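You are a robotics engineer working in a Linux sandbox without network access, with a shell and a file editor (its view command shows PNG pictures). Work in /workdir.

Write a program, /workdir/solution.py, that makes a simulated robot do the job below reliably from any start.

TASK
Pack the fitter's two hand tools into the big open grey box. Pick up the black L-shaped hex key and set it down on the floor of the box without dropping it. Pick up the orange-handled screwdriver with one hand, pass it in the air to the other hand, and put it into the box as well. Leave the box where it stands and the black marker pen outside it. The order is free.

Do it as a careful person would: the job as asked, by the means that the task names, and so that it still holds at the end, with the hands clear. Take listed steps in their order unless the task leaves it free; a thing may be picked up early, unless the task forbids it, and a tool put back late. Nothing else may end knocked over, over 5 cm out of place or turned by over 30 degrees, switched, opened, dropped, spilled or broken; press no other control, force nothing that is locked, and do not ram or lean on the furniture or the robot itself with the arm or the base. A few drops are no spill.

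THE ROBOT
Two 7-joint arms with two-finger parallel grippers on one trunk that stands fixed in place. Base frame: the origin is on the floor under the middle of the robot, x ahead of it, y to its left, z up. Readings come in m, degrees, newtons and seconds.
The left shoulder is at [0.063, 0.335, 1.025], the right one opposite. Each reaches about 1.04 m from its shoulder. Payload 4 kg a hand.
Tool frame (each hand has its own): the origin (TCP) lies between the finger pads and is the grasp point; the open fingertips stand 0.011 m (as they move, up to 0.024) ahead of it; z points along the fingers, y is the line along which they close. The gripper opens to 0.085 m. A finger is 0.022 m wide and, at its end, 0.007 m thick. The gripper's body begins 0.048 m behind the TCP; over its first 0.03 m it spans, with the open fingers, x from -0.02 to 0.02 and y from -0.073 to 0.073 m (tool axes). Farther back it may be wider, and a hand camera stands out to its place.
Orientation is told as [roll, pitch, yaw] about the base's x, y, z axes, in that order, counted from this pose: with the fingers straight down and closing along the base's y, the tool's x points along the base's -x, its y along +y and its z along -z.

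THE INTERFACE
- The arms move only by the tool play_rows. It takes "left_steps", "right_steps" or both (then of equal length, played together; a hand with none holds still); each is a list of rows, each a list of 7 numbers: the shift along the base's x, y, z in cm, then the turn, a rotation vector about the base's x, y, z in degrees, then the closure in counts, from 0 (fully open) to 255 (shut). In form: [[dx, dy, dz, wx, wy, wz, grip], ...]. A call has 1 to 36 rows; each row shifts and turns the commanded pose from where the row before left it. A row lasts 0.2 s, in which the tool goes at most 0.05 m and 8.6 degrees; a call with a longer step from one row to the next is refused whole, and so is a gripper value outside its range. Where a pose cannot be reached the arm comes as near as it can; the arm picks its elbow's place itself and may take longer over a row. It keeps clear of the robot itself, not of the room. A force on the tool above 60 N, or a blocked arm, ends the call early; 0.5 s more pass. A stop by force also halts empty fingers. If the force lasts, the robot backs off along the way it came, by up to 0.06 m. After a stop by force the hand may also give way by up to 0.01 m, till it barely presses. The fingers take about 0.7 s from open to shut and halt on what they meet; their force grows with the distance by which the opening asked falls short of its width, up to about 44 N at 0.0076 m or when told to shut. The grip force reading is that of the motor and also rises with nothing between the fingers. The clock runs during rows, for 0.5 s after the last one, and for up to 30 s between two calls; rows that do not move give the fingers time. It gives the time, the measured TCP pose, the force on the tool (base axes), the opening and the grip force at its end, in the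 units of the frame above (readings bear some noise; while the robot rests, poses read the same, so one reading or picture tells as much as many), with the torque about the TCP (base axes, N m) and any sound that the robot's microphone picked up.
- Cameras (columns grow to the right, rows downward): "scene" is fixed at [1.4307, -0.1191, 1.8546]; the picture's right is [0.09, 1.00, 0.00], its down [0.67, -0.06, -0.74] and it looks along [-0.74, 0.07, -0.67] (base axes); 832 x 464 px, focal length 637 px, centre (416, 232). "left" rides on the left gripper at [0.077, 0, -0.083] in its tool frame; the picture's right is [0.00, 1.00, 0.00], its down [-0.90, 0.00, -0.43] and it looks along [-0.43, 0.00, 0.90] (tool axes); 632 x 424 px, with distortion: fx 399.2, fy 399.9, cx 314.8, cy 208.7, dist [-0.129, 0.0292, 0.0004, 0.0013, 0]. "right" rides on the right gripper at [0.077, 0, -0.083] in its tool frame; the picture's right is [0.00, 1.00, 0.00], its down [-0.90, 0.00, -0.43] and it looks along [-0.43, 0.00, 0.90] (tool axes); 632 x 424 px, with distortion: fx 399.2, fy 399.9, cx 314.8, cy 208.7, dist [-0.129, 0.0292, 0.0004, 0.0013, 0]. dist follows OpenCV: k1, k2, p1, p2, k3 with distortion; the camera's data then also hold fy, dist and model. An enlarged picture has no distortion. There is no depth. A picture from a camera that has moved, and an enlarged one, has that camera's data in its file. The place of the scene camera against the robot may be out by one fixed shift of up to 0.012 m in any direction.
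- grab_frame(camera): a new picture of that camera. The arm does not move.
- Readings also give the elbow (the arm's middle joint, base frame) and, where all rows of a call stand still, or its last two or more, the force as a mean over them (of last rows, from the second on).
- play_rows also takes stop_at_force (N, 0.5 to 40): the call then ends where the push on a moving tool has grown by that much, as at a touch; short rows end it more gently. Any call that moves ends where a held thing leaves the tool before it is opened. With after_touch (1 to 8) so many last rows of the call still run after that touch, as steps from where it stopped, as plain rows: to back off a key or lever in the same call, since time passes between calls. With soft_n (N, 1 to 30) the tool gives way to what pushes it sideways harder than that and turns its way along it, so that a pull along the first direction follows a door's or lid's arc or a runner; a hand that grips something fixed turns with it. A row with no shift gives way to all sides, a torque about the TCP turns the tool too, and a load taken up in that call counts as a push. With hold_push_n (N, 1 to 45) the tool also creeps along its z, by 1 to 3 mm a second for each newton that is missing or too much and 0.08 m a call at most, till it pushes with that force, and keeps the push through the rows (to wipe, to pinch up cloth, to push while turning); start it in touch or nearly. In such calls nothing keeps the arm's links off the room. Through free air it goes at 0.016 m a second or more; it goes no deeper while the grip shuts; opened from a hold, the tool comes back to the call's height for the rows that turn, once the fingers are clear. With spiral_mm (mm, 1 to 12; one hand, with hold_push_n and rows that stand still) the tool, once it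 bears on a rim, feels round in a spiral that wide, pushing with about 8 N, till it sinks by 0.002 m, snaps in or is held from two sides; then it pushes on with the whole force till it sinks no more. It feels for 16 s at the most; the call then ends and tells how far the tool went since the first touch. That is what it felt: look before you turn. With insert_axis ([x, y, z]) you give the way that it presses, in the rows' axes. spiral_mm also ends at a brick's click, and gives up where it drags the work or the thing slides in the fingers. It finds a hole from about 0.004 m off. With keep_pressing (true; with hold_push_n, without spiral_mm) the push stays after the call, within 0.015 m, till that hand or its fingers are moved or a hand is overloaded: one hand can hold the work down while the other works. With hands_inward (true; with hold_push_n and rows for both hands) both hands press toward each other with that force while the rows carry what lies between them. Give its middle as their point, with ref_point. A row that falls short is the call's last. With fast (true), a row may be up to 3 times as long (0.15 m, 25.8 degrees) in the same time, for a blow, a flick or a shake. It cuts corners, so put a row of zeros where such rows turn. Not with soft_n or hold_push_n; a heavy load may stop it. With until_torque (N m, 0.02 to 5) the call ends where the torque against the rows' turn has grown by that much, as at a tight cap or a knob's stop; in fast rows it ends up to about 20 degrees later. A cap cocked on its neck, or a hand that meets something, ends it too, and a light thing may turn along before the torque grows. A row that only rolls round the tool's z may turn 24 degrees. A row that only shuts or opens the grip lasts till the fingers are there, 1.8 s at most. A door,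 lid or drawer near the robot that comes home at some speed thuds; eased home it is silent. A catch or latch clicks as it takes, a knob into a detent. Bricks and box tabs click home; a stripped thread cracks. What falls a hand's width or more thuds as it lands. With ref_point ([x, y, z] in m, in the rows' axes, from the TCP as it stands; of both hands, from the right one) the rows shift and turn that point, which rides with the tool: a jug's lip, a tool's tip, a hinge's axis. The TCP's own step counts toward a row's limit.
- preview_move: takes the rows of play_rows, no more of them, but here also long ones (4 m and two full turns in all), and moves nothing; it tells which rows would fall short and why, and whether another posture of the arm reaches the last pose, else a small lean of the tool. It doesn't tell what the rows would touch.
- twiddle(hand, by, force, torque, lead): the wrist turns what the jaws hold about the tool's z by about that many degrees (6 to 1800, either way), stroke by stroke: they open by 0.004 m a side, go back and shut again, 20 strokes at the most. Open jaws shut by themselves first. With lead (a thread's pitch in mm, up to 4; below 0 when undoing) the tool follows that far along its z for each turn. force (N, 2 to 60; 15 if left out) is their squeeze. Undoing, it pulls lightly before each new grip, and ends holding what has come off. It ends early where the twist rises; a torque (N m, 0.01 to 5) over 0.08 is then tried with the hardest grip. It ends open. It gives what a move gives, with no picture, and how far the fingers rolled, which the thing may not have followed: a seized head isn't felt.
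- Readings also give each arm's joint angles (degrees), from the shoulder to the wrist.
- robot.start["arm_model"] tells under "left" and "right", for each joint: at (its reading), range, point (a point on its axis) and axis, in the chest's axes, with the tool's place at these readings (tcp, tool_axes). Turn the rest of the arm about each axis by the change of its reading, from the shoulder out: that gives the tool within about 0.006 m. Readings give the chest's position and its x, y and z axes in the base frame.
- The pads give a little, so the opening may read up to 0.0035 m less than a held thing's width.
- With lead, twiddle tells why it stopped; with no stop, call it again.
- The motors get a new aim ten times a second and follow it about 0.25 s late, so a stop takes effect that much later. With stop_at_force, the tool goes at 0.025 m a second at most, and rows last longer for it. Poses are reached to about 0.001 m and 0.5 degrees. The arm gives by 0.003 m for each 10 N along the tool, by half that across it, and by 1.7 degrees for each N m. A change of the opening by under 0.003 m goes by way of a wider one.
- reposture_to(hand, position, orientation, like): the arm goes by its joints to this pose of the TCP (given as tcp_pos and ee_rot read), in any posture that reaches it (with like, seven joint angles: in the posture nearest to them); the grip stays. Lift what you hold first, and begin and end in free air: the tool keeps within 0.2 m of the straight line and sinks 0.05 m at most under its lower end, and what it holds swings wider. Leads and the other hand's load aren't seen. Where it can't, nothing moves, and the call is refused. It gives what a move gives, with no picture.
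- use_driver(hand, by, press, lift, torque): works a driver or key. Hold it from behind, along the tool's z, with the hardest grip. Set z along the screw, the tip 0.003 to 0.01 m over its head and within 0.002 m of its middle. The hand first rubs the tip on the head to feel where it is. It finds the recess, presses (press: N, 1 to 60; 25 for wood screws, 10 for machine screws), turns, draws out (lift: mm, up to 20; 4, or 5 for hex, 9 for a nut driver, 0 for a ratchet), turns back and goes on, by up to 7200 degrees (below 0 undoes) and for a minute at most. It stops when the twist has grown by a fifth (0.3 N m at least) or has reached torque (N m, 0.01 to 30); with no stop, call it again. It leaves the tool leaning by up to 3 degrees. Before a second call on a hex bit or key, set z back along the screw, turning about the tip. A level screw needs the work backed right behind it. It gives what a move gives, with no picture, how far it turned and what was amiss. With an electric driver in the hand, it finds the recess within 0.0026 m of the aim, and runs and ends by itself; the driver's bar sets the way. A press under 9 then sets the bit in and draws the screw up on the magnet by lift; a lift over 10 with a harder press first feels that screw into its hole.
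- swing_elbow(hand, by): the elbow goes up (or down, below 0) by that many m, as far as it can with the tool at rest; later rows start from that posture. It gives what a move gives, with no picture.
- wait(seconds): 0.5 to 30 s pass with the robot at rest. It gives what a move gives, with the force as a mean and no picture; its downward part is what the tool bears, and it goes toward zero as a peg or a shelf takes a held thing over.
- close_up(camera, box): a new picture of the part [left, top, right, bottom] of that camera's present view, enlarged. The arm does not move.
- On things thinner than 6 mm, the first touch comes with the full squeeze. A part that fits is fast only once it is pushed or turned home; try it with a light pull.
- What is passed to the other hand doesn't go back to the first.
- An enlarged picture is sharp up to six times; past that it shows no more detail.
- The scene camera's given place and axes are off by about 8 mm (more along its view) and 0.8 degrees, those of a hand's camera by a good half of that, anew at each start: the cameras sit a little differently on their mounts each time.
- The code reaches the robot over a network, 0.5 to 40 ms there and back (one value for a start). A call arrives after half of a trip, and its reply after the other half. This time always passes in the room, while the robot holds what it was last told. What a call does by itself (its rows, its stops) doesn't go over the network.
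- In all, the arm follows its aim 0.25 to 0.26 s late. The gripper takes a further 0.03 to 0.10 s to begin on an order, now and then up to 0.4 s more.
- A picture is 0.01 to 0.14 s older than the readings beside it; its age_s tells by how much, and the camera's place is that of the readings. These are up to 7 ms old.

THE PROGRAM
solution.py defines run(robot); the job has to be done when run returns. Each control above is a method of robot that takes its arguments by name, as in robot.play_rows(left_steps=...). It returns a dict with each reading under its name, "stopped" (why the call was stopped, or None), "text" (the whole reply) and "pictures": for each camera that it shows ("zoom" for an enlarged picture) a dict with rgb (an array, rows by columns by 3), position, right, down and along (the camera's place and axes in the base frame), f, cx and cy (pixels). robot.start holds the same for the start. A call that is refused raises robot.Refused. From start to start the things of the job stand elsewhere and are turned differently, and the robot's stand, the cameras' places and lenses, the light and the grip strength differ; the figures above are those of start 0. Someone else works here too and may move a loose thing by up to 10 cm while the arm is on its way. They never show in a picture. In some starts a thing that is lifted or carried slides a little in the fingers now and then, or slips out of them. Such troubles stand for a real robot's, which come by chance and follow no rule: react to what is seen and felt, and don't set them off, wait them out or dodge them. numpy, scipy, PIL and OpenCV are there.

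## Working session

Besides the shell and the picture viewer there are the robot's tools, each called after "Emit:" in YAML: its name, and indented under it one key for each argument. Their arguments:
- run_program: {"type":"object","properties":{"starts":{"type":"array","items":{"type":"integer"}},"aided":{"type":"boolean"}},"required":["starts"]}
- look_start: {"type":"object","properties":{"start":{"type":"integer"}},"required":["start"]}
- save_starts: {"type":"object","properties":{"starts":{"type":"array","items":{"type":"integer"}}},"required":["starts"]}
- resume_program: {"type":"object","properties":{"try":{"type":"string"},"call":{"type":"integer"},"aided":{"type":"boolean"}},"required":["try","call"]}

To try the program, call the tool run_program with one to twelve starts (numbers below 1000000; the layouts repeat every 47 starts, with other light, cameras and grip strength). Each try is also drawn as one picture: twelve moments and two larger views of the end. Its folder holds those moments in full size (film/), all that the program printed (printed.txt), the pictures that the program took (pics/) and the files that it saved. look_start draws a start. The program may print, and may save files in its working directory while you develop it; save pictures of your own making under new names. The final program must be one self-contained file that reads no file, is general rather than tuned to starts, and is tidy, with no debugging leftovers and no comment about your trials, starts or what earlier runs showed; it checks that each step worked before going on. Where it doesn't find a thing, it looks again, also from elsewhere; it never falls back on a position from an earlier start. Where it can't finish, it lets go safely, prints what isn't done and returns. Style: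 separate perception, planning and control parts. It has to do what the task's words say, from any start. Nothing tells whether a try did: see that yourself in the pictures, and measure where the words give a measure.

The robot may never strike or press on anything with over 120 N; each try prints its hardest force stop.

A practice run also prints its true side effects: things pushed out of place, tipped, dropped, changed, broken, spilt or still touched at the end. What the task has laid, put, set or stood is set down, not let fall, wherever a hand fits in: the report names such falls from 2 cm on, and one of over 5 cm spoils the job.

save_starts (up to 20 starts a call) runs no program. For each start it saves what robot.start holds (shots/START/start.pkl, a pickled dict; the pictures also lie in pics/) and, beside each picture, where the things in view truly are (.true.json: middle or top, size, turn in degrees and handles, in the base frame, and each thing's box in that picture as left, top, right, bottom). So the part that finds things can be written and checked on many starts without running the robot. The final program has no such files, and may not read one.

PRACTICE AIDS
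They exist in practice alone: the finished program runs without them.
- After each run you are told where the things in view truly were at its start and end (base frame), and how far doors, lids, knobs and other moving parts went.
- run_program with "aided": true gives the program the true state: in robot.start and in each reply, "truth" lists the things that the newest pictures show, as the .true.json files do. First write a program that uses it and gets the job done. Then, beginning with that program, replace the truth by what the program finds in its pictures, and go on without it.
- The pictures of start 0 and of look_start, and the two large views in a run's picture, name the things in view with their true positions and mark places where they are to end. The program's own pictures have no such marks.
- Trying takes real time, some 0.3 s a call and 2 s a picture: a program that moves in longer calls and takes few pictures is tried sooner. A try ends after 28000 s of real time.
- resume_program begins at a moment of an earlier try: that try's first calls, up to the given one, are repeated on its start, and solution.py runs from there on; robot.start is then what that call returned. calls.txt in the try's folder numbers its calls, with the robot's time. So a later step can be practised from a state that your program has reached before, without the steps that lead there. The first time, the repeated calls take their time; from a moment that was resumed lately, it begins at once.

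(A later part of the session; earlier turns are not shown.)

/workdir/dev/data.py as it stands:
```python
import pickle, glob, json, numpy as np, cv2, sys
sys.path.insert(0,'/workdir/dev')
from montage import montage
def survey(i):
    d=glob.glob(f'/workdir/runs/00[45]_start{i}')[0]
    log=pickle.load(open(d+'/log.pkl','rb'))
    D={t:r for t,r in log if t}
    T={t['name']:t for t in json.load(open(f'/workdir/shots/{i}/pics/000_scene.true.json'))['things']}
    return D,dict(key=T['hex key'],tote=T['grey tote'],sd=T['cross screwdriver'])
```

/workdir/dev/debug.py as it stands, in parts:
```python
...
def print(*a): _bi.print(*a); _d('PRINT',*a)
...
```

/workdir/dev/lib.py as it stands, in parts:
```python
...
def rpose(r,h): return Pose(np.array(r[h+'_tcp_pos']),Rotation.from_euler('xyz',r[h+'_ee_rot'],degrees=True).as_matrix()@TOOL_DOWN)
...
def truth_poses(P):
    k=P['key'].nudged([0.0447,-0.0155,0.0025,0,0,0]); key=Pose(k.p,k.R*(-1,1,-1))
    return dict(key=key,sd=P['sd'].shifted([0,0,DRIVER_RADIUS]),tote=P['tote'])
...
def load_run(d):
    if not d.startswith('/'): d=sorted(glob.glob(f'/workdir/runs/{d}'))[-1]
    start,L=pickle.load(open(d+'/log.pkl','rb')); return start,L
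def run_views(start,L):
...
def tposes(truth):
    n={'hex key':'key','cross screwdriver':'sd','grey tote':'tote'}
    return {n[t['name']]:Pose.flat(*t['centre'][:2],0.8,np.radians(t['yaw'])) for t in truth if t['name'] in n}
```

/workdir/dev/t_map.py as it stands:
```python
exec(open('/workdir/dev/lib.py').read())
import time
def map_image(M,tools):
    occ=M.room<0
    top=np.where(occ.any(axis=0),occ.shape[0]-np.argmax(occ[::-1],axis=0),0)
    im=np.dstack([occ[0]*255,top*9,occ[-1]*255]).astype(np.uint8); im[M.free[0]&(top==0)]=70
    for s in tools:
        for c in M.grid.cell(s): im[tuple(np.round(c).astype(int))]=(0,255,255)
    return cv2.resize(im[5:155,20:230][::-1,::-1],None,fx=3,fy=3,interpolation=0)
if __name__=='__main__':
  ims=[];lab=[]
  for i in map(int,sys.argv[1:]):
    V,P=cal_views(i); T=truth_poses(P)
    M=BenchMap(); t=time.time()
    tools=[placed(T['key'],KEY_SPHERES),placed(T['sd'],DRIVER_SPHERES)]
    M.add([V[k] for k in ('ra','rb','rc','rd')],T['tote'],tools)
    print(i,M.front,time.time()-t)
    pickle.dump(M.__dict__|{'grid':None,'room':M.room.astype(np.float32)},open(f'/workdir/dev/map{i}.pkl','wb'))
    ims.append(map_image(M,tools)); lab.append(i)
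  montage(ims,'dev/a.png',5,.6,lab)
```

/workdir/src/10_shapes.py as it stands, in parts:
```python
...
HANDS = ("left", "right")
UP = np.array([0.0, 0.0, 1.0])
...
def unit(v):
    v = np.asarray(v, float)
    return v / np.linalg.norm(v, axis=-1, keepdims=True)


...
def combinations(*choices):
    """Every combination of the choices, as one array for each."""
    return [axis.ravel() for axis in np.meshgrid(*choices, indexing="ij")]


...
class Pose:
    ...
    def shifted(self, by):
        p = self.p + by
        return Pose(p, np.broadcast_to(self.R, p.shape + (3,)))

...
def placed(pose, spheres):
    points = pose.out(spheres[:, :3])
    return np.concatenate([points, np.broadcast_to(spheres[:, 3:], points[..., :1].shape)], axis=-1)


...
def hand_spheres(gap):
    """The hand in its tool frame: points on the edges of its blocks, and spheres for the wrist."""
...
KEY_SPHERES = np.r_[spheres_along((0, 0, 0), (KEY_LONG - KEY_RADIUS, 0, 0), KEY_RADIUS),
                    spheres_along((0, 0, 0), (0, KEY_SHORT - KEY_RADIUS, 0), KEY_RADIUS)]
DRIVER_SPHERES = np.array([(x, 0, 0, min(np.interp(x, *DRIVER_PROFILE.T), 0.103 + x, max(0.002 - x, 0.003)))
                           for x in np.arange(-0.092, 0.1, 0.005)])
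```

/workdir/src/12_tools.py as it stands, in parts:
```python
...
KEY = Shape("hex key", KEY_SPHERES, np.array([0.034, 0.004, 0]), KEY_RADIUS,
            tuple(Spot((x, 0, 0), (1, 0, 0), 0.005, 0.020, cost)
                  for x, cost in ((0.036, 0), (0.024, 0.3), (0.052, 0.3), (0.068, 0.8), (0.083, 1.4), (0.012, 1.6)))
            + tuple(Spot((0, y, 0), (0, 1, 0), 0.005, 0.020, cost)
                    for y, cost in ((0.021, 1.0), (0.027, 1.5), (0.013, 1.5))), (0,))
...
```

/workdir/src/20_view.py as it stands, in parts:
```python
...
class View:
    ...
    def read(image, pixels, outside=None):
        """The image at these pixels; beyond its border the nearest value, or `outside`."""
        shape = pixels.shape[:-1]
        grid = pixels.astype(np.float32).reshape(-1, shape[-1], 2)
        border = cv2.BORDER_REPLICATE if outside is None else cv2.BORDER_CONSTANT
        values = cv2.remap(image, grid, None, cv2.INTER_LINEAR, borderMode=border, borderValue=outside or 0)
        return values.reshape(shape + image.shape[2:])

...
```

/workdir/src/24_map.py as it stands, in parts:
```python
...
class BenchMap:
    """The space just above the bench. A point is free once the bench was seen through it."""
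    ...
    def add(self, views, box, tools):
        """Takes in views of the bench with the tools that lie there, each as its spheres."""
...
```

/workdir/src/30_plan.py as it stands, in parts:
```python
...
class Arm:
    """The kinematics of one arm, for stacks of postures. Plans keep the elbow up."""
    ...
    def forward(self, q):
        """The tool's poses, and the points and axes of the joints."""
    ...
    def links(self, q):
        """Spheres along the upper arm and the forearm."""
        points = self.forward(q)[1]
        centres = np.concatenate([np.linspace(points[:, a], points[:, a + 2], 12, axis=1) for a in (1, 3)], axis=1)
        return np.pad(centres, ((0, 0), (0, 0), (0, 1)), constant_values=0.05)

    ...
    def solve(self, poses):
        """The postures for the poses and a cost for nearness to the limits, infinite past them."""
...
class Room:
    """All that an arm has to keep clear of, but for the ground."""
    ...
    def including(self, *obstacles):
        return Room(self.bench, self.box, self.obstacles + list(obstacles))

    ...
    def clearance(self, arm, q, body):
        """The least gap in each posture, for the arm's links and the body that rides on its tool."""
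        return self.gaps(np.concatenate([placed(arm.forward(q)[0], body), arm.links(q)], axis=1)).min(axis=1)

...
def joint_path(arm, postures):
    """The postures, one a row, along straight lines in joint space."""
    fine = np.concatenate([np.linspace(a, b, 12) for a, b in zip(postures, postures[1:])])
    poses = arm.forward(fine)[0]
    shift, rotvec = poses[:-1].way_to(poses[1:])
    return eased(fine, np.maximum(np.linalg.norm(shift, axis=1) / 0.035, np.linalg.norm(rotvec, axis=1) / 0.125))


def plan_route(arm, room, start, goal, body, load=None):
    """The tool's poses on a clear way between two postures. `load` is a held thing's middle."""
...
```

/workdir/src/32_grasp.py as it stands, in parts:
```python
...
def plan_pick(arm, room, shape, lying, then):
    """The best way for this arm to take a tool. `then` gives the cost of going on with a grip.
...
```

```bash
cd /workdir; cat src/22_find.py
```

```text
WORK_LOW, WORK_HIGH = (0.25, -0.8), (1.3, 0.65)  # the part of the bench that the arms can reach
SAME_PLACE = 0.012                               # two sightings that differ by less are of one thing


@dataclass
class Sighting:
    pose: Pose
    score: float


def best_of(sightings, least=0.0):
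    return max((s for s in sightings if s and s.score > least), key=lambda s: s.score, default=None)


def likeliest(shape, sightings, expected=None, doubted=()):
    """The place that is borne out best, given the sightings in each view, with its support as the score.

    What only looks like the tool stands higher than it, and so seems to move from view to view.
    """
    def support(pose):
        def same(other):
            return other is not None and shape.apart(other, pose) < SAME_PLACE

        scores = np.array([max((s.score for s in seen if same(s.pose)), default=0) for seen in sightings])
        return (np.sum(np.maximum(scores - 0.45, 0) ** 1.5) + 0.15 * same(expected)) * 0.4 ** sum(map(same, doubted))

    return best_of(Sighting(s.pose, support(s.pose) + 0.01 * s.score) for seen in sightings for s in seen)


def search_grid(near, step, radius):
    if near is None:
        return Grid(WORK_LOW, WORK_HIGH, step)
    return Grid(near[:2] - radius, near[:2] + radius, step)


def ground_under(box, point):
    return BOX_FLOOR_Z if box_distance(box, point, BOX_RIM_OUT) < -0.01 else BENCH_Z


def onto_ground(view, box, pose, shape):
    """A tool's pose, moved along the line of sight to the height at which it would lie there."""
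    sight = pose.out(shape.middle) - view.pose.p
    return pose.shifted(sight / sight[2] * (ground_under(box, pose.out(shape.middle)) + shape.height - pose.p[2]))


def laid_flat(box, pose, shape):
    """How a tool would lie if it came straight down from this pose."""
    side = -1 if pose.R[2, 2] < 0 else 1
    z = ground_under(box, pose.out(shape.middle)) + shape.height
    return Pose(np.r_[pose.p[:2], z], turn(pose.yaw * UP) * (1, side, side))


def seen_through_opening(view, box, points):
    sight = points - view.pose.p
    return box_distance(box, view.pose.p + sight / sight[..., 2:] * min(BOX_RIM_Z - view.pose.p[2], 0), BOX_RIM_IN) < 0


def best_placements(grid, anchors, stations, count):
    """Tries a flat pattern at each anchor cell and at all turns; returns the best distinct ones.

    `stations` lists (map, points): the pattern scores the maps' values at its points.
    """
    cells = np.argwhere(anchors)
    if not len(cells):
        return []
    cells = cells[::1 + len(cells) // 12000]
    yaws = np.radians(np.arange(0, 360, 3))
    scores = np.zeros((len(yaws), len(cells)), np.float32)
    border = 60
    for values, points in stations:
        padded = np.pad(values.astype(np.float32), border)
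        flat, stride = padded.ravel(), np.array([padded.shape[1], 1])
        base = (cells + border) @ stride
        for row, yaw in zip(scores, yaws):
            for offset in np.round(points @ turn(yaw * UP)[:2, :2].T / grid.step).astype(int) @ stride:
                row += flat[base + offset]
    top, turns, found = scores.max(axis=0), scores.argmax(axis=0), []
    while len(found) < count and top.max() > 0:
        best = np.argmax(top)
        found.append((*grid.place(cells[best]), yaws[turns[best]]))
        top[np.linalg.norm(cells - cells[best], axis=1) * grid.step < 0.015] = 0
    return found


# ---------------------------------------------------------------- the hex key

def key_stations():
    """Points on the key's middle line, each followed by four points of the ground around it."""
    aside = (0, 0.0065, -0.0065, 0.012, -0.012)
    rows = [[(x, d) for d in aside] for x in np.linspace(0.018, KEY_LONG - 0.005, 10)]
    rows += [[(d, y) for d in aside] for y in np.linspace(0.016, KEY_SHORT - 0.004, 4)]
    rows += [[(0.0022 + d, 0.0022 + d) for d in (0, 0.007, -0.005, 0.011, -0.009)],
             [(KEY_LONG + d, 0) for d in (-0.002, 0.003, 0.004, 0.006, 0.010)],
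             [(0, KEY_SHORT + d) for d in (-0.002, 0.003, 0.004, 0.006, 0.010)]]
    return np.pad(np.array(rows), ((0, 0), (0, 0), (0, 1)))


KEY_STATIONS = key_stations()
KEY_CROSS = np.array([[0, 1, 0]] * 10 + [[1, 0, 0]] * 4 + [[0.7, 0.7, 0], [0, 1, 0], [1, 0, 0]]) * 0.0015


def fit_key(view, pose, if_hidden=0.0):
    """Slides and turns the key on the ground till its middle line is darkest, and scores it.

    A station counts if it is dark and the ground beside it is as light as elsewhere round the key.
    """
    def posed(v):
        return pose.nudged([v[0], v[1], 0, 0, 0, v[2] / 0.05])

    line = KEY_STATIONS[:, 0]
    points = np.stack([line, line + KEY_CROSS, line - KEY_CROSS, KEY_STATIONS[:, 1], KEY_STATIONS[:, 2]], 1)

    def misfit(v):
        pixels = view.project(posed(v).out(points))
        grey = view.read(view.grey, pixels) + 8
        contrast = 1 - grey[:, :3].mean(axis=1) / grey[:, 3:].min(axis=1)
        return -np.sum(np.maximum(contrast, 0) * view.sees(pixels).all(axis=1))

    options = dict(initial_simplex=np.r_[np.zeros((1, 3)), 0.002 * np.eye(3)], xatol=1e-4, fatol=1e-2)
    pose = posed(optimize.minimize(misfit, np.zeros(3), method="Nelder-Mead", options=options).x)
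    pixels = view.project(pose.out(KEY_STATIONS))
    grey = view.read(view.grey, pixels) + 8
    seen = view.sees(pixels)
    shade = grey / np.percentile(grey[:, 1:][seen[:, 1:] | ~seen[:, 1:].any()], 65)
    black = np.clip(((0.9 if pose.p[2] > BOX_FLOOR_Z else 0.68) - shade[:, 0]) / 0.12, 0, 1)
    thin = np.clip((0.9 - shade[:, 0] / shade[:, 1:3].min(axis=1)) / 0.18, 0, 1)
    plain = np.where(seen, np.clip((0.45 - np.abs(np.log(shade))) / 0.15, 0, 1), 0.7)
    sides = np.minimum(plain[:, 1:3], plain[:, 3:])
    marks = black * thin * (0.35 + 0.45 * sides.max(axis=1) + 0.2 * sides.min(axis=1))
    marks[-2:] *= np.clip((grey[-2:, 1:4].min(axis=1) / grey[-2:, 0] - 1.1) / 0.2, 0, 1)
    marks[~seen[:, :3].all(axis=1)] = if_hidden
    return Sighting(pose, 0.5 * marks[:10].mean() + 0.35 * marks[10:14].mean() + 0.15 * marks[14:].mean())


def find_key(view, box, expected=None):
    """The sightings of a thin dark L on the bare bench or the box's floor, near the expected pose if any."""
    grid = search_grid(expected and expected.p, 0.002, 0.22)
    points = grid.points(BENCH_Z + KEY_RADIUS)
    pixels = view.project(points)
    grey, seen = view.read(view.grey, pixels) + 8, view.sees(pixels)
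    ground = cv2.dilate(view.read(bare_bench(view, box).astype(np.uint8), pixels, 0), disc(13)) > 0
    ground |= (box_distance(box, points, BOX_FLOOR) < 0) & seen_through_opening(view, box, points)
    thin = np.minimum(1 - grey / cv2.morphologyEx(grey, cv2.MORPH_CLOSE, disc(7)), 0.4) * (seen & ground)
    busy = np.minimum(1 - grey / cv2.dilate(grey, np.ones((15, 15))), 0.4)
    fits = [fit_key(view, expected)] if expected else []
    for side in (1, -1):
        stations = KEY_STATIONS[..., :2] * (1, side)
        pattern = [(thin, stations[:, 0]), (-0.2 * busy, stations[:, 3:].reshape(-1, 2))]
        for x, y, yaw in best_placements(grid, thin > 0.08, pattern, 4):
            start = Pose(np.array([x, y, BENCH_Z + KEY_RADIUS]), turn(yaw * UP) * (1, side, side))
            fits.append(fit_key(view, onto_ground(view, box, start, KEY)))
    return [fit for fit in fits if fit.score > 0.55]


# ---------------------------------------------------------------- the screwdriver


def orange_map(view):
    """From 0 to 1, how nearly each pixel has the handle's orange."""
    rgb = cv2.GaussianBlur(view.rgb, (0, 0), 0.6)
    plain = rgb[(np.ptp(rgb, axis=2) < 0.25 * view.grey) & (view.grey > 70) & (rgb.max(axis=2) < 250)]
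    if len(plain) > 1000:
        cast = np.median(plain / plain.mean(axis=1, keepdims=True), axis=0)
        rgb = rgb / cast
    red, green, blue = np.moveaxis(rgb, 2, 0)
    warm = (red - blue) / (red + 12)
    hue = (green - blue) / np.maximum(red - blue, 1)
    return (np.clip((warm - 0.2) / 0.2, 0, 1) * np.clip((hue - 0.08) / 0.1, 0, 1)
            * np.clip((0.64 - hue) / 0.1, 0, 1)).astype(np.float32)


def driver_rings(pose):
    angles = np.linspace(0, 2 * np.pi, 20, endpoint=False)
    x, radius = DRIVER_PROFILE.T[..., None]
    return pose.out(np.stack([x + 0 * angles, radius * np.cos(angles), radius * np.sin(angles)], -1))


def draw_orange(view, pose, corner, shape):
    """The orange of the handle as the camera would see it, in a window of the picture."""
    fine = 3
    rings = driver_rings(pose)[:-1]
    pixels = np.round(((view.project(rings) - corner + 0.5) * fine - 0.5) * 16).astype(np.int32)
    middles = (DRIVER_PROFILE[:-2, 0] + DRIVER_PROFILE[1:-1, 0]) / 2
    canvas = np.zeros((shape[0] * fine, shape[1] * fine), np.uint8)
    for part in np.argsort(-np.abs(middles - pose.into(view.pose.p)[0])):
        shade = 0 if DRIVER_DARK[0] < middles[part] < DRIVER_DARK[1] else 255
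        cv2.fillConvexPoly(canvas, cv2.convexHull(pixels[part:part + 2].reshape(-1, 2)), shade, cv2.LINE_8, 4)
    return cv2.resize(canvas, shape[::-1], interpolation=cv2.INTER_AREA) / np.float32(255)


def fit_driver(views, pose, moves, spread=0.03):
    """Moves the screwdriver till its orange parts match the views.

    Each row of `moves` is a unit of one way in which it may move: a shift and a rotation vector,
    about the handle's middle and in the base's axes. The score is the overlap that is reached.
    """
    middle = pose.out([-0.05, 0, 0])

    def posed(v):
        shift, rotvec = np.split(v @ moves, 2)
        return Pose(middle + shift + turn(rotvec) @ (pose.p - middle), turn(rotvec) @ pose.R)

    windows = []
    for view in views:
        outline = view.project(driver_rings(pose)[:-1]).reshape(-1, 2)
        scale = view.focal[0] / np.linalg.norm(middle - view.pose.p)
        low = np.maximum(outline.min(axis=0) - 0.025 * scale, 0).astype(int)
        high = np.minimum(outline.max(axis=0) + 0.025 * scale, view.grey.shape[::-1]).astype(int)
        if np.all(high - low > 8):
            part = np.s_[low[1]:high[1], low[0]:high[0]]
            windows.append((view, low, orange_map(view)[part] * view.open[part], view.open[part], scale))
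    if not windows:
        return Sighting(pose, 0.0)

    def drawn(v):
        return [draw_orange(view, posed(v), low, seen.shape) * open_ for view, low, seen, open_, _ in windows]

    def misfit(v, blur):
        parts = [v / spread]
        for image, (_, _, seen, _, scale) in zip(drawn(v), windows):
            coarse = cv2.resize(image - seen, None, fx=700 / max(scale, 700), fy=700 / max(scale, 700),
                                interpolation=cv2.INTER_AREA)
            parts.append(cv2.GaussianBlur(coarse, (0, 0), blur * min(scale, 700)).ravel())
        return np.concatenate(parts)

    v = np.zeros(len(moves))
    for blur in (0.006, 0.006, 0.006, 0.003, 0.003, 0.0012, 0.0012, 0.0012):
        slopes = [(misfit(v + step, blur) - misfit(v - step, blur)) / blur for step in np.eye(len(v)) * blur / 2]
        v -= np.clip(np.linalg.lstsq(np.transpose(slopes), misfit(v, blur), rcond=None)[0], -2 * blur, 2 * blur)
    both = either = 0
    for image, (_, _, seen, _, scale) in zip(drawn(v), windows):
        close = cv2.dilate(image, np.ones((int(0.012 * scale) | 1,) * 2)) > 0.5
        both += np.minimum(image, seen).sum() / scale ** 2
        either += np.maximum(image, seen * close).sum() / scale ** 2
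    return Sighting(posed(v), both / max(either, 5e-4))


def plane_moves(normal, first):
    """Two shifts in a plane and the turn about its normal."""
    none = np.zeros(3)
    return np.array([np.r_[first, none], np.r_[np.cross(normal, first), none], np.r_[none, normal / 0.04]])


def find_held_driver(views, hand, expected):
    """The screwdriver between a hand's pads, where it may have slid and tilted."""
    moves, best = plane_moves(hand.R[:, 1], hand.R[:, 0]), None
    for tilt, slide in sorted(product((0, -0.3, 0.3, -0.6, 0.6), (0, -0.025, 0.025)), key=np.linalg.norm):
        start = hand.nudged([0, 0, 0, 0, tilt, 0]) @ hand.inverse() @ expected.nudged([slide, 0, 0, 0, 0, 0])
        best = best_of([best, fit_driver(views, start, moves)])
        if best and best.score > 0.75:
            break
    return best_of([best], 0.55)


def shows_parts(view, pose, orange, dark):
    """From 0 to 1, how well the least clear of shaft, neck, grip and cap shows; a hidden one half counts."""
    eye = unit(pose.into(view.pose.p) * (0, 1, 1))
    around = rotate(turn(np.outer((-0.9, -0.5, 0.5, 0.9), (1, 0, 0))), eye)
    across = np.outer(np.linspace(-0.008, 0.008, 17), np.cross((1, 0, 0), eye))
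    pixels = view.project(pose.out(np.outer(np.linspace(0.02, 0.06, 5), (1, 0, 0))[:, None] + across))
    stripe = np.clip(np.ptp(np.log(view.read(view.grey, pixels) + 15), axis=1) / 0.15 - 1, 0, 1)
    marks = [np.where(view.sees(pixels).all(axis=1), stripe, 0.38).mean()]
    for places, colour in (((-0.018, -0.009), orange), ((-0.04, -0.056, -0.072), dark), ((-0.09, -0.093), orange)):
        points = np.concatenate([(x, 0, 0) + np.interp(x, *DRIVER_PROFILE.T) * around for x in places])
        pixels = view.project(pose.out(points))
        marks.append(np.where(view.sees(pixels), view.read(colour, pixels), 0.38).mean())
    return min(1, 2 * min(marks))


def find_driver(view, box, expected=None):
    """The sightings of a handle with two orange ends and a black grip, near the expected pose if any."""
    z = BENCH_Z + DRIVER_RADIUS
    grid = search_grid(expected and expected.p, 0.003, 0.25)
    pixels = view.project(grid.points(z))
    orange = orange_map(view) * view.open
    dark = np.clip(2.5 - 2.5 * view.grey / np.percentile(view.grey[view.open > 0], 80), 0, 1) * (1 - orange) * view.open
    flat_orange, flat_dark = (view.read(colour.astype(np.float32), pixels, 0) for colour in (orange, dark))
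    neck = list(product((-0.008, 0, 0.008), (-0.007, 0.007)))
    cap = [(x, side * y) for x, y in ((-0.079, 0.012), (-0.083, 0.010), (-0.085, 0.004)) for side in (1, -1)]
    grip = list(product((-0.02, -0.042, -0.066), (-0.007, 0.007)))
    pattern = [(flat_orange, np.array(neck + cap)), (flat_dark - flat_orange, np.array(grip))]
    starts = [onto_ground(view, box, Pose.flat(x, y, z, yaw).nudged([0.012, 0, 0, 0, 0, 0]), DRIVER)
              for x, y, yaw in best_placements(grid, flat_orange > 0.5, pattern, 4)]
    fits = [fit_driver([view], start, plane_moves(UP, start.R[:, 0])) for start in starts + [expected] * bool(expected)]
    for fit in fits:
        fit.score *= shows_parts(view, fit.pose, orange, dark.astype(np.float32))
    return [fit for fit in fits if fit.score > 0.55]


def still_there(view, shape, pose):
    """Whether a tool shows, as far as the fingers let it, where it was."""
    fit = fit_key(view, pose, 0.5) if shape is KEY else fit_driver([view], pose, plane_moves(UP, pose.R[:, 0]))
    return fit.score > 0.55 and shape.apart(fit.pose, pose) < SAME_PLACE


# ---------------------------------------------------------------- the box


def rim_outline():
    """Points, tangents, outward directions and brightness steps of the rim's straight edges."""
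    rows = []
    for (half, sign), axis, side in product(((BOX_RIM_OUT - 0.001, 0), (BOX_RIM_IN, 1)), (0, 1), (1, -1)):
        outward, tangent = side * np.eye(3)[axis], np.eye(3)[1 - axis]
        length = BOX_RIM_OUT[1 - axis] - 0.03
        for s in np.arange(-length, length + 0.001, 0.01):
            rows.append(np.r_[outward * half[axis] + s * tangent + BOX_HEIGHT * UP, tangent, outward, sign])
    rows = np.array(rows)
    return rows[:, :3], rows[:, 3:6], rows[:, 6:9], rows[:, 9]


def rim_places(view, near, count=4):
    """The likeliest poses of the box: where straight edges at the rim's height form its outline."""
    grid = search_grid(near, 0.005, 0.4)
    fine = Grid(grid.low, grid.place(np.array(grid.shape) - 0.5), grid.step / 2)
    pixels = view.project(fine.points(BOX_RIM_Z))
    grey = cv2.GaussianBlur(np.log(view.read(view.grey, pixels) + 15), (0, 0), 0.8)
    slope = np.array(np.gradient(grey)) * cv2.erode(view.sees(pixels).astype(np.uint8), np.ones((5, 5)))
    points, _, outward, signs = rim_outline()
    border, found = 54, []
    total = np.zeros((90,) + grid.shape, np.float32)
    for scores, yaw in zip(total, np.radians(np.arange(0, 180, 2))):
        R = turn(yaw * UP)
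        cells = np.round(points @ R.T / grid.step).astype(int)[:, :2] + border
        for axis in (0, 1):
            across, along = np.tensordot(R[:2, [axis, 1 - axis]].T, slope, 1)
            edge = np.clip((np.abs(across) - 2.5 * np.abs(along)) / 0.015, 0, 1).astype(np.float32)
            up, down = (np.pad(cv2.dilate(edge * (side * across > 0), np.ones((2, 2)))[::2, ::2], border)
                        for side in (1, -1))
            either = 0.5 * (up + down)
            for (i, j), side, sign in list(zip(cells, outward[:, axis], signs))[::2]:
                if side:
                    scores += (either if sign == 0 else up if side > 0 else down)[i:i + grid.shape[0], j:j + grid.shape[1]]
    for _ in range(count):
        k, i, j = np.unravel_index(np.argmax(total), total.shape)
        found.append(Pose.flat(*grid.place((i, j)), BENCH_Z, np.radians(2 * k)))
        total[np.arange(k - 4, k + 5) % 90, max(i - 3, 0):i + 4, max(j - 3, 0):j + 4] = 0
    return found


def fit_box(view, pose):
    """Fits the box to the rim's edges. The score tells how much of the rim, seen or not, agrees."""
    points, tangents, outward, signs = rim_outline()
    v = np.array([*pose.p[:2], pose.yaw])
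    scale = view.focal[0] / np.linalg.norm(pose.p + BOX_HEIGHT * UP - view.pose.p)
    for reach in (0.010, 0.006, 0.004):
        pose = Pose.flat(v[0], v[1], BENCH_Z, v[2])
        pixels, normals = outline_normals(view, pose.out(points), tangents @ pose.R.T, outward @ pose.R.T)
        found, strength = find_edges(view, np.log(view.grey + 15), pixels, normals, signs, max(2, round(reach * scale)))
        seen = view.sees(pixels)
        clear = seen & (strength > 0.008)

        def misfit(v):
            at = view.project(Pose.flat(v[0], v[1], BENCH_Z, v[2]).out(points))
            return np.sum((at - found) * normals, axis=1) * clear / scale

        fit = optimize.least_squares(misfit, v, loss="cauchy", f_scale=0.0015, x_scale=(1, 1, 5))
        v = fit.x
    agree = clear & (np.abs(fit.fun) < 0.0025)
    fixed = min(agree[outward[:, axis] != 0].sum() for axis in (0, 1)) >= 20
    return Sighting(Pose.flat(v[0], v[1], BENCH_Z, v[2]), fixed * agree.sum() / max(seen.sum(), 0.6 * len(seen)))


def find_box(view, near=None):
    return best_of((fit_box(view, pose) for pose in rim_places(view, near)), 0.4)
```

```bash
cd /workdir; cat dev/debug.py dev/lib.py dev/sum.py dev/t_16.py; cat runs/011_start7/dbg.txt | cut -c1-220 | head -70
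```

```text
# ======================= development only =======================
import pickle as _pk, time as _tm, traceback as _tb, builtins as _bi
_LOG=[]; _F=open('dbg.txt','w'); _TRUTH={}; _STACK=[]
np.set_printoptions(precision=4,suppress=True,linewidth=200)
def _d(*a): _bi.print('  '*len(_STACK),*a,file=_F,flush=True)
def print(*a): _bi.print(*a); _d('PRINT',*a)
def _note(r):
    for t in r.get('truth') or []: _TRUTH[t['name']]=t
def _truth(name):
    t=_TRUTH.get(name)
    return t and f"{np.array(t['centre'])} yaw {t.get('yaw')} tilt {t.get('tilt')}"
_call=Controls.call
def _c(self,name,**k):
    w=_tm.time()
    try: r=_call(self,name,**k)
    except Setback as e: _d('REFUSED',name,e); raise
    _note(r); _LOG.append((name,k,{**self.now,'pictures':r.get('pictures') or {},'truth':r.get('truth')},list(_STACK)))
    h=k.get('hand') or next((x for x in HANDS if x+'_steps' in k),None)
    if h:
        n=self.now
        _d(f"#{len(_LOG)} t{n['t']} {name[:4]} {h[0]} n{len(k.get(h+'_steps',[]))} f{k.get('stop_at_force','')} p{np.array(n[h+'_tcp_pos'])} gap {n[h+'_finger_gap']} F{n[h+'_wrist_force']} q{np.round(n[h+'_joint angles']).astype(int)}",(r.get('stopped') or '').replace('the force on the tool changed by as much as was asked','TOUCH')[:150 if 'as was asked' not in (r.get('stopped') or '') else 38],*[l[:200] for l in r['text'].split('\n') if not l.startswith(('t:','left_','right_','chest','left joints allow','right joints allow','stopped'))][:3])
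    else: _d(f"#{len(_LOG)} {name} {k}")
    return r
Controls.call=_c
def _brief(x):
    if isinstance(x,Sighting): return f"S({x.pose.p} yaw {np.degrees(x.pose.yaw):.1f} z{x.pose.R[2,2]:.0f} sc {x.score:.2f})"
    if isinstance(x,Approach): return f"A({x.hand} c{x.cost:.2f} {x.goal.p} lean {np.degrees(np.arccos(min(1,-x.goal.R[2,2]))):.0f} q{np.degrees(x.posture).round().astype(int)})"
    if isinstance(x,(Spot,)): return str(x.point)
    if isinstance(x,Grip): return f"G({x.spot.point} {x.pose.p} ax {x.pose.R[:,0].round(2)})"
    if isinstance(x,Tool): return x.shape.name
    if isinstance(x,(tuple,list)): return ' '.join(map(_brief,x))
    if isinstance(x,(str,np.ndarray)): return str(x)
    return '' if x is not None else '-'
def _wrap(f,name,post=None):
    def g(*a,**k):
        if name!='find_box': _d('>',name,_brief([x for x in a if isinstance(x,(str,Tool))]))
        _STACK.append(name); w=_tm.time()
        try: r=f(*a,**k)
        finally: _STACK.pop()
        if r is not None and _brief(r): _d('<',name,_brief(r),f'{_tm.time()-w:.1f}s',post(r) if post else '')
        return r
    return g
def _err(name,conv):
    def post(s):
        t=_TRUTH.get(name)
        if not t: return ''
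        return f"err mm {((conv(s.pose)-t['centre'])*1000).round(1)} true yaw {t.get('yaw')} tilt {t.get('tilt')}"
    return post
for _n in ('locate_box','survey','search','pick','slide','plan_picks','pass_on','plan_pass','put_down','set_aside','inspect','finish','check_box'):
    if hasattr(Job,_n): setattr(Job,_n,_wrap(getattr(Job,_n),_n))
_ERR={KEY:_err('hex key',lambda p:p.out(np.array([.0447,.0155,0]))),DRIVER:_err('cross screwdriver',lambda p:p.p)}
_lk=likeliest
def likeliest(shape,sightings,*a):
    r=_lk(shape,sightings,*a); _d('SEEN',shape.name,[round(float(max([x.score for x in s],default=0)),2) for s in sightings],_brief(r),_ERR[shape](r) if r else '')
    return r
find_box=_wrap(find_box,'find_box',_err('grey tote',lambda p:p.p+.09*UP))
_cm=calibrate_mount
def calibrate_mount(v):
    r=_cm(v); _d('cal',v[0].camera,len(v),r); return r
_fd=find_held_driver
def find_held_driver(v,h,p):
    r=_fd(v,h,p)
    _d('HELD',_brief(r),r and 'apart %.1f'%(1000*DRIVER.apart(p,r.pose)),r and 'tilt %.1f'%np.degrees(np.arcsin(r.pose.R[2,0])),r and _ERR[DRIVER](r))
    return r
_st=still_there
def still_there(view,shape,pose):
    fit = fit_key(view, pose, 0.5) if shape is KEY else fit_driver([view], pose, plane_moves(UP, pose.R[:, 0]))
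    _d('STILL',_brief(fit),'apart %.1f'%(1000*shape.apart(fit.pose,pose)),_ERR[shape](fit)); return _st(view,shape,pose)
_pd=Job.put_down
def _put(self,tool,way):
    _d('way',_brief(way)); return _pd(self,tool,way)
Job.put_down=_put
_run=run
def run(robot):
    _note(robot.start); _LOG.append(('start',{},robot.start,[])); _LOG.pop()
    try: _run(robot)
    except Exception: print(_tb.format_exc()[-900:])
    finally: _pk.dump((robot.start,_LOG),open('log.pkl','wb'))
import glob
exec(open('/workdir/dev/data.py').read())
for f in sorted(glob.glob('/workdir/src/*.py')): exec(compile(open(f).read(),f,'exec'))
np.set_printoptions(precision=3,suppress=True,linewidth=170)
def rpose(r,h): return Pose(np.array(r[h+'_tcp_pos']),Rotation.from_euler('xyz',r[h+'_ee_rot'],degrees=True).as_matrix()@TOOL_DOWN)
def mkview(r,cam,mount=np.zeros(6)):
    if cam=='scene': return View(r['pictures'][cam],cam)
    return View(r['pictures'][cam],cam,mount,rpose(r,cam),r[cam+'_finger_gap'])
import os
def cal_views(i):
    D,T=survey(i); f=f'/workdir/dev/mount{i}.pkl'
    ks={'right':('start','a','b','c','d'),'left':('start','tote')}
    if not os.path.exists(f): pickle.dump({h:calibrate_mount([mkview(D[k],h) for k in ks[h]]) for h in ks},open(f,'wb'))
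    M=pickle.load(open(f,'rb'))
    V={h[0]+k:mkview(D[k],h,M[h]) for h in ks for k in ks[h]}
    V['scene0']=mkview(D['start'],'scene'); V['scene']=mkview(D['scene'],'scene')
    P={k:Pose.flat(*T[k]['centre'][:2],0.8,np.radians(T[k]['yaw'])) for k in T}
    return V,P
def truth_poses(P):
    k=P['key'].nudged([0.0447,-0.0155,0.0025,0,0,0]); key=Pose(k.p,k.R*(-1,1,-1))
    return dict(key=key,sd=P['sd'].shifted([0,0,DRIVER_RADIUS]),tote=P['tote'])
def perr(s,t,sym=2*np.pi,at=(0,0,0)):
    if s is None: return 'none'
    d=(s.pose.out(at)-t.out(at))*1000; a=(s.pose.yaw-t.yaw+sym/2)%sym-sym/2
    if np.linalg.norm(d)>30 or abs(a)>.2: return 'WRONG(%.2f)'%s.score
    return '%.1f,%.1f,%.1f(%.2f)'%(d[0],d[1],np.degrees(a),s.score)
def load_run(d):
    if not d.startswith('/'): d=sorted(glob.glob(f'/workdir/runs/{d}'))[-1]
    start,L=pickle.load(open(d+'/log.pkl','rb')); return start,L
def run_views(start,L):
    "all views of a run: (call number, camera, view, stack, truth)"
    out=[(0,h,mkview(start,h),[],start.get('truth')) for h in HANDS]
    for n,(name,k,r,st) in enumerate(L,1):
        if name=='grab_frame': out.append((n,k['camera'],mkview(r,k['camera']),st,r.get('truth')))
    for h in HANDS:
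        vs=[o[2] for o in out if o[1]==h and o[2].gap>.08][:6]
        m=calibrate_mount(vs)
        for o in out:
            if o[1]==h and m is not None: o[2].set_mount(m)
    return out
def tposes(truth):
    n={'hex key':'key','cross screwdriver':'sd','grey tote':'tote'}
    return {n[t['name']]:Pose.flat(*t['centre'][:2],0.8,np.radians(t['yaw'])) for t in truth if t['name'] in n}
"one compact line per event of interest in runs"
import sys,glob,re,pickle,numpy as np
for d in [d for a in sys.argv[1:] for d in sorted(glob.glob('/workdir/runs/'+a))]:
    t=open(d+'/dbg.txt').read().split('\n'); o=[]
    for i,l in enumerate(t):
        l=l.strip()
        if l.startswith('PRINT') and 'is packed' not in l: o.append('!'+l[6:90].replace('Setback: the ',''))
        elif l.startswith('STILL'): m=re.search(r'sc ([\d.]+)\) apart ([\d.]+)',l); o.append('still %s/%s'%m.groups())
        elif l.startswith('HELD'): m=re.search(r'sc ([\d.]+)\) apart ([\d.]+) tilt (\S+)',l); o.append('held '+('/'.join(m.groups()) if m else 'none'))
        elif l.startswith('way'): m=re.search(r'A\((\w)\w+ c([\d.]+).*lean (\d+)',l); o.append('put %s c%s l%s'%m.groups())
        elif l.startswith('> pick') or l.startswith('> slide') or l.startswith('> set_aside') or l.startswith('> search'): o.append(l[2:].replace('hex key','K').replace('screwdriver','S'))
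        elif l.startswith('< plan_picks'): o.append('['+' '.join('%s%s/l%s/%s'%m for m in re.findall(r'A\((\w)\w+ c([\d.]+).*?lean (\d+).*?\) \((.*?)\)',l)).replace(', 0','').replace(' ','|')+']')
        elif l.startswith('REFUSED') or 'heard' in l or 'Traceback' in l: o.append('!!'+l[-100:])
        elif l.startswith('#') and 'stopped' in l and 'TOUCH' not in l: o.append('!!'+l[:5]+l[l.index('stopped'):][:120])
        elif l.startswith('cal') and l.endswith('None'): o.append('nocal')
    print(d.split('/')[-1]+':','; '.join(o))
exec(open('/workdir/dev/t_map.py').read().split("if __name__")[0])
start,L=load_run('008_start16'); V=run_views(start,L); T=truth_poses(tposes(start['truth']))
M=BenchMap(); tools=[placed(T['key'],KEY_SPHERES),placed(T['sd'],DRIVER_SPHERES)]
M.add([o[2] for o in V if 'survey' in o[3]],T['tote'],tools)
cv2.imwrite('dev/a.png',cv2.resize(map_image(M,tools),None,fx=1.6,fy=1.6,interpolation=0))
room=Room(M,T['tote'],[tools[1]]); A={h:Arm(start,h) for h in HANDS}
for spot in KEY.spots:
    hands,c=grasps_at(KEY,spot,T['key'],(0,))
    print(spot.point,'gap20',(1000*room.gaps(placed(hands,hand_spheres(.02))).min(axis=1)).round())
    print('   strain r',A['right'].solve(hands)[1].round(1),'l',A['left'].solve(hands)[1].round(1))
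 > locate_box 
   #1 grab_frame {'camera': 'scene'}
   < find_box S([0.6014 0.1613 0.8   ] yaw 7.8 z1 sc 0.98) 10.9s err mm [-8.6  8.3  0. ] true yaw 7.0 tilt 0
   #2 t7.2 play r n16 f p[ 0.4187 -0.4992  1.1195] gap 0.0852 F[1.0, -1.7, 0.2] q[ -2  12  31  81  -6  89 122] 
   #3 t13.7 play l n29 f p[0.5681 0.1617 1.2616] gap 0.0853 F[0.1, 1.3, -0.2] q[ 43  17  32  54  -2  87 -15] 
   #4 grab_frame {'camera': 'left'}
   cal left 2 [-0.0008  0.0049 -0.0154 -0.0014  0.0003 -0.0103]
   < find_box S([0.6094 0.1563 0.8   ] yaw 7.4 z1 sc 0.97) 1.4s err mm [-0.6  3.3  0. ] true yaw 7.0 tilt 0
 > survey 
   #5 t18.2 play l n9 f p[0.4849 0.1004 1.1137] gap 0.0853 F[-0.7, 0.1, 0.8] q[ 60   8  26  91  12  60 -38] 
   #6 grab_frame {'camera': 'left'}
   cal left 3 [-0.0008  0.0049 -0.0153 -0.0012  0.0002 -0.0102]
   #7 t22.9 play l n16 f p[0.4212 0.4982 1.1183] gap 0.0853 F[0.3, 0.6, 0.5] q[ 8 13 43 81 -9 89 35] 
   #8 t27.1 play r n17 f p[ 0.4464 -0.1004  1.1124] gap 0.0852 F[-0.8, 0.1, 0.1] q[ 70   4  30  96  16  62 -45] 
   #9 grab_frame {'camera': 'right'}
   cal right 2 [-0.0022  0.0005 -0.0101 -0.001  -0.003   0.0016]
   #10 t31.0 play r n12 f p[ 0.448  -0.4007  1.1111] gap 0.0852 F[0.0, 0.3, 0.1] q[ 46 -13  50 107   8  56   3] 
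   #11 grab_frame {'camera': 'right'}
   cal right 3 [-0.0022  0.0005 -0.0101 -0.0009 -0.0026  0.0014]
   #12 t34.6 play r n11 f p[ 0.6865 -0.3987  1.1112] gap 0.0852 F[0.8, -1.1, 0.4] q[ 17  30  45  67 -31  68  26] 
   #13 t36.1 swin r n0 f p[ 0.686  -0.3987  1.1116] gap 0.0852 F[-0.5, 0.5, -0.4] q[  6  26  24  67 -18  64  18] 
   #14 grab_frame {'camera': 'right'}
   cal right 4 [-0.0022  0.0006 -0.01   -0.0009 -0.0028  0.0014]
   #15 t39.8 play r n12 f p[ 0.6871 -0.1203  1.1118] gap 0.0852 F[-0.1, -0.8, -0.2] q[ 35  33  25  57  -6  68 -16] 
   #16 grab_frame {'camera': 'right'}
   cal right 5 [-0.0022  0.0005 -0.01   -0.0009 -0.0028  0.0014]
   #17 t43.0 play r n9 f p[ 0.5449 -0.2504  1.1119] gap 0.0852 F[-1.3, -1.6, 0.8] q[ 34   7  25  93   2  56 -11] 
   #18 grab_frame {'camera': 'right'}
   cal right 6 [-0.0022  0.0005 -0.01   -0.0009 -0.0031  0.0015]
   SEEN hex key [0.0, 1.0, 1.0, 0.0, 1.0, 1.0] S([ 0.6196 -0.0857  0.8025] yaw 29.5 z-1 sc 1.64) err mm [-1.8 -2.1  0.5] true yaw -151.0 tilt 0
   SEEN screwdriver [0.79, 0.86, 0.82, 0.0, 0.0, 0.73] S([ 0.4726 -0.1903  0.8155] yaw -103.4 z1 sc 0.84) err mm [-1.4 -2.3  0.5] true yaw -103.0 tilt 0
 > plan_picks hex key
 < plan_picks A(left c0.20 [ 0.651  -0.0679  0.8262] lean 12 q[ 40  60   0  32  11  84 109]) (0.036, 0, 0) A(right c0.22 [ 0.651  -0.0679  0.8262] lean 12 q[23 40  0 72 -2 56  7]) (0.036, 0, 0) 0.7s 
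 > pick hex key
   #19 t58.3 play r n12 f p[ 0.418  -0.5004  1.1202] gap 0.0852 F[0.2, -1.3, 0.2] q[ 4 12 39 81 -8 89 34] 
 PRINT Setback: no clear way for the left arm.
 > plan_picks hex key
 < plan_picks A(left c0.20 [ 0.651  -0.0679  0.8262] lean 12 q[ 40  60   0  32  11  84 109]) (0.036, 0, 0) A(right c0.22 [ 0.651  -0.0679  0.8262] lean 12 q[23 40  0 72 -2 56  7]) (0.036, 0, 0) 1.0s 
 > pick hex key
 PRINT Setback: no clear way for the left arm.
 > plan_picks hex key
 < plan_picks A(left c0.20 [ 0.651  -0.0679  0.8262] lean 12 q[ 40  60   0  32  11  84 109]) (0.036, 0, 0) A(right c0.22 [ 0.651  -0.0679  0.8262] lean 12 q[23 40  0 72 -2 56  7]) (0.036, 0, 0) 0.7s 
 > pick hex key
 PRINT Setback: no clear way for the left arm.
 > locate_box 
   #20 grab_frame {'camera': 'scene'}
   < find_box S([0.6013 0.1617 0.8   ] yaw 7.7 z1 sc 0.97) 2.3s err mm [-8.7  8.7  0. ] true yaw 7.0 tilt 0
   #21 t66.2 play l n15 f p[0.5756 0.1575 1.2632] gap 0.0853 F[-0.1, -0.1, 0.2] q[ 46  19  38  51  -6  89 -13] 
   #22 grab_frame {'camera': 'left'}
   cal left 4 [-0.0007  0.0048 -0.0152 -0.0013 -0.     -0.0089]
   < find_box S([0.609  0.1563 0.8   ] yaw 7.4 z1 sc 0.98) 2.3s err mm [-1.   3.3  0. ] true yaw 7.0 tilt 0
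 > survey 
   #23 t70.9 play l n9 f p[0.4857 0.0986 1.111 ] gap 0.0853 F[-0.2, 0.0, -0.4] q[ 66   9  33  92  10  59 -37] 
   #24 grab_frame {'camera': 'left'}
   cal left 5 [-0.0007  0.0048 -0.0152 -0.0014 -0.0002 -0.0088]
   #25 t75.4 play l n16 f p[0.4201 0.5024 1.1206] gap 0.0853 F[0.2, 0.2, 0.0] q[ 12  14  50  81 -10  90  37] 
   #26 t79.2 play r n15 f p[ 0.4502 -0.0999  1.1128] gap 0.0852 F[0.0, 0.9, -0.4] q[ 54   5  13  95  18  62 -47] 
   #27 grab_frame {'camera': 'right'}
   #28 t82.3 play r n12 f p[ 0.4444 -0.401   1.1124] gap 0.0852 F[0.2, 0.7, -0.1] q[ 34 -11  42 107   4  56   7] 
   #29 grab_frame {'camera': 'right'}
   #30 t85.3 play r n11 f p[ 0.6866 -0.3991  1.1115] gap 0.0852 F[-0.4, -1.1, -0.2] q[ 14  28  38  68 -27  66  24] 
   #31 grab_frame {'camera': 'right'}
   #32 t88.4 play r n12 f p[ 0.6855 -0.12    1.1118] gap 0.0852 F[0.2, 0.8, 0.3] q[ 42  34  41  58 -18  69  -9] 
   #33 t89.6 swin r n0 f p[ 0.6854 -0.12    1.1115] gap 0.0852 F[0.3, 0.9, -0.5] q[ 38  33  31  58 -11  68 -13] 
   #34 grab_frame {'camera': 'right'}
   #35 t92.2 play r n9 f p[ 0.5464 -0.249   1.1129] gap 0.0852 F[0.7, 0.2, -0.4] q[40  7 32 93  0 56 -9] 
   #36 grab_frame {'camera': 'right'}
   SEEN hex key [0.0, 1.0, 1.0, 0.0, 1.0, 1.0] S([ 0.6201 -0.0861  0.8025] yaw 29.5 z-1 sc 1.79) err mm [-1.3 -2.5  0.5] true yaw -151.0 tilt 0
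   SEEN screwdriver [0.8, 0.86, 0.82, 0.0, 0.0, 0.73] S([ 0.4728 -0.1906  0.8155] yaw -103.3 z1 sc 1.00) err mm [-1.2 -2.6  0.5] true yaw -103.0 tilt 0
 > plan_picks hex key
```

```bash
cd /workdir; cat > dev/t_7.py <<'E'
exec(open('/workdir/dev/lib.py').read())
start,L=load_run('011_start7'); V=run_views(start,L); T=truth_poses(tposes(start['truth']))
M=BenchMap(); tools=[placed(T['key'],KEY_SPHERES),placed(T['sd'],DRIVER_SPHERES)]
M.add([o[2] for o in V if 'survey' in o[3]][:6],T['tote'],tools)
A={h:Arm(start,h) for h in HANDS}
r=L[18][2]
room=Room(M,T['tote'],tools).including(placed(rpose(r,'right'),hand_spheres(.085)),A['right'].links(np.radians(r['right_joint angles'])[None])[0])
now=np.radians(r['left_joint angles']); goal=np.radians([40,60,0,32,11,84,109])
way,spot=plan_pick(A['left'],Room(M,T['tote'],tools[1:]),KEY,T['key'],lambda *a:0)
print(np.degrees(way.posture),way.entry.p)
goal=way.posture
for g in (.085,.02):
    print(g,'clear at goal',room.clearance(A['left'],goal[None],hand_spheres(g)),'start',room.clearance(A['left'],now[None],hand_spheres(g)))
    try: print(len(plan_route(A['left'],room,now,goal,hand_spheres(g)).p))
    except Setback as e: print(e)
arm=A['left']
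end=arm.forward(goal[None])[0][0]
height, pull = combinations((0.95, 1.03, 1.09, 1.18, 1.28), (0, 0.1))
inward = unit((arm.shoulder - end.p) * (1, 1, 0))
q, strain = arm.solve(end.shifted(np.outer(height - end.p[2], UP) + np.outer(pull, inward)))
print(strain, room.clearance(arm,q,hand_spheres(.085)))
for via in q[np.isfinite(strain)]:
    p=joint_path(arm,[now,via,goal]); print(room.clearance(arm,p,hand_spheres(.085)).round(3))
E
python dev/t_7.py
```

```text
[ 40.016  59.846   0.     31.898  11.256  84.023 110.209] [ 0.635 -0.076  0.924]
0.085 clear at goal [0.008] start [0.106]
no clear way for the left arm
0.02 clear at goal [0.022] start [0.106]
30
[0.135 0.      inf 0.      inf 0.001   inf   inf   inf   inf] [ 0.01   0.003  0.015  0.039 -0.006  0.098  0.047  0.106  0.101  0.106]
[ 0.106  0.106  0.106  0.106  0.106  0.106  0.106  0.106  0.106  0.098  0.088  0.081  0.078  0.077  0.084  0.099  0.104  0.078  0.041  0.01   0.006  0.003 -0.006  0.001
  0.006  0.008]
[ 0.106  0.106  0.106  0.106  0.106  0.106  0.106  0.106  0.097  0.081  0.068  0.058  0.051  0.047  0.048  0.059  0.076  0.094  0.077  0.046  0.013 -0.004  0.017  0.004
 -0.006 -0.006  0.002  0.008]
[ 0.106  0.106  0.106  0.106  0.106  0.106  0.106  0.106  0.106  0.105  0.097  0.092  0.089  0.089  0.09   0.097  0.106  0.106  0.1    0.073  0.054  0.047  0.05   0.029
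  0.009 -0.002  0.006  0.004  0.008]
[0.106 0.106 0.106 0.106 0.106 0.106 0.106 0.106 0.106 0.106 0.106 0.106 0.106 0.106 0.106 0.106 0.106 0.106 0.106 0.106 0.105 0.103 0.096 0.078 0.053 0.025 0.006 0.01
 0.005 0.008]
```

```bash
cd /workdir; grep -n -A32 -m1 "put_down" runs/011_start4/dbg.txt | cut -c1-260; cat runs/011_start4/printed.txt | tail -20; ls runs/011_start4
```

```text
50: > put_down hex key
51-   #31 t89.5 play r n25 f p[0.5661 0.0275 1.0331] gap 0.0063 F[0.0, -0.1, -0.4] q[ 42  47  22  38 -16  97 -59] 
52-   #32 t97.9 play r n12 f5 p[0.5669 0.0266 0.8391] gap 0.0063 F[0.0, -0.3, -0.9] q[ 44  53  20  63 -17  66 -55] 
53-   #33 t101.2 play r n32 f3 p[0.569  0.0262 0.8323] gap 0.0 F[-0.2, 0.3, 5.1] q[ 44  54  20  63 -17  65 -55] stopped in row 14 (right hand): TOUCH;
54- PRINT Setback: the hex key slipped out of the right hand.
55- > search hex key
56-   #34 t102.9 play r n26 f p[0.564  0.027  0.8488] gap 0.0 F[0.6, 0.9, 2.6] q[ 44  52  19  63 -17  67 -55] stopped in row 4 (right hand): the held thing left the tool; the commanded pose is now the measured one
57-   PRINT A look was left out: the right arm didn't get where it was sent.
58-   #35 t109.0 play r n25 f p[ 0.4185 -0.5026  1.115 ] gap 0.0 F[0.0, 0.4, 0.0] q[-1 12 32 82 -6 88  3] 
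59-   #36 t110.1 play r n3 f p[ 0.4202 -0.4982  1.1199] gap 0.0 F[-0.4, -0.1, 0.4] q[ 0 12 32 81 -6 89  2] 
60-   #37 t114.1 play l n17 f p[0.5737 0.0624 1.1117] gap 0.0852 F[0.3, 0.1, -0.2] q[ 19  31   9  58 -29  86  79] 
61-   #38 grab_frame {'camera': 'left'}
62-   cal left 4 [ 0.0012 -0.0004 -0.0033  0.0003  0.0007  0.0009]
63-   SEEN hex key [1.0] S([0.5953 0.009  0.8065] yaw 149.4 z-1 sc 0.57) err mm [-0.3  0.1  0.5] true yaw -31.0 tilt 0
64-   SEEN hex key [1.0] S([0.5953 0.009  0.8065] yaw 149.4 z-1 sc 0.57) err mm [-0.3  0.1  0.5] true yaw -31.0 tilt 0
65- > plan_picks hex key
66- < plan_picks A(left c0.00 [0.5643 0.0273 0.8284] lean 0 q[31 43  0 64  0 73  0]) (0.036, 0, 0) A(right c0.13 [0.5643 0.0273 0.8284] lean 0 q[ 35  48   0  55   0  77 -66]) (0.036, 0, 0) 1.1s 
67- > pick hex key
68-   #39 t118.8 play l n13 f p[0.5627 0.0281 0.9283] gap 0.0852 F[-0.3, 0.0, 0.0] q[ 44  44  27  66 -20  74  12] 
69-   #40 grab_frame {'camera': 'left'}
70-   cal left 5 [ 0.0011 -0.0004 -0.0033  0.0002  0.0012  0.0006]
71-   SEEN hex key [1.0] S([0.5948 0.0094 0.8065] yaw 149.0 z-1 sc 0.57) err mm [-0.6  0.7  0.5] true yaw -31.0 tilt 0
72-   #41 t121.0 play l n1 f p[0.5631 0.0279 0.9287] gap 0.0196 F[0.0, 0.3, 0.8] q[ 44  44  27  66 -20  74  12] 
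73-   #42 t122.2 play l n3 f p[0.5645 0.0276 0.9285] gap 0.0196 F[0.4, 0.8, 0.1] q[ 44  45  27  65 -19  75  12] 
74-   #43 t126.4 play l n7 f5 p[0.5639 0.0293 0.8349] gap 0.0196 F[0.6, 0.0, -0.5] q[ 43  50  24  72 -21  62  15] 
75-   #44 t129.1 play l n11 f3 p[0.5633 0.0259 0.8281] gap 0.0196 F[0.3, -0.1, 1.1] q[ 43  50  24  72 -21  61  14] stopped in row 11 (left hand): TOUCH; 
76-   #45 t130.6 play l n5 f p[0.5633 0.027  0.8283] gap 0.0196 F[0.2, 0.4, 2.9] q[ 43  50  24  72 -21  61  14] 
77-   #46 grab_frame {'camera': 'left'}
78-   STILL S([0.5985 0.0119 0.8065] yaw 148.8 z-1 sc 0.20) apart 4.8 err mm [14.3 65.3  0.5] true yaw -22.0 tilt 0
79-   #47 t133.0 play l n8 f p[0.5649 0.0291 0.928 ] gap 0.0196 F[-0.5, 0.2, 0.6] q[ 43  44  25  65 -18  74  12] 
80- PRINT Setback: the hex key isn't between the fingers.
81- > plan_picks hex key
82- < plan_picks A(left c0.00 [0.5639 0.0279 0.8284] lean 0 q[31 43  0 64  0 73  0]) (0.036, 0, 0) A(right c0.13 [0.5639 0.0279 0.8284] lean 0 q[ 35  48   0  55   0  77 -66]) (0.036, 0, 0) 0.4s 
Setback: the hex key slipped out of the right hand.
A look was left out: the right arm didn't get where it was sent.
Setback: the hex key isn't between the fingers.
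Setback: the hex key lies elsewhere than it seemed to.
The hex key is packed.
The screwdriver is packed.
calls.txt
dbg.txt
film
film.png
log.pkl
pics
printed.txt
solution.py
```

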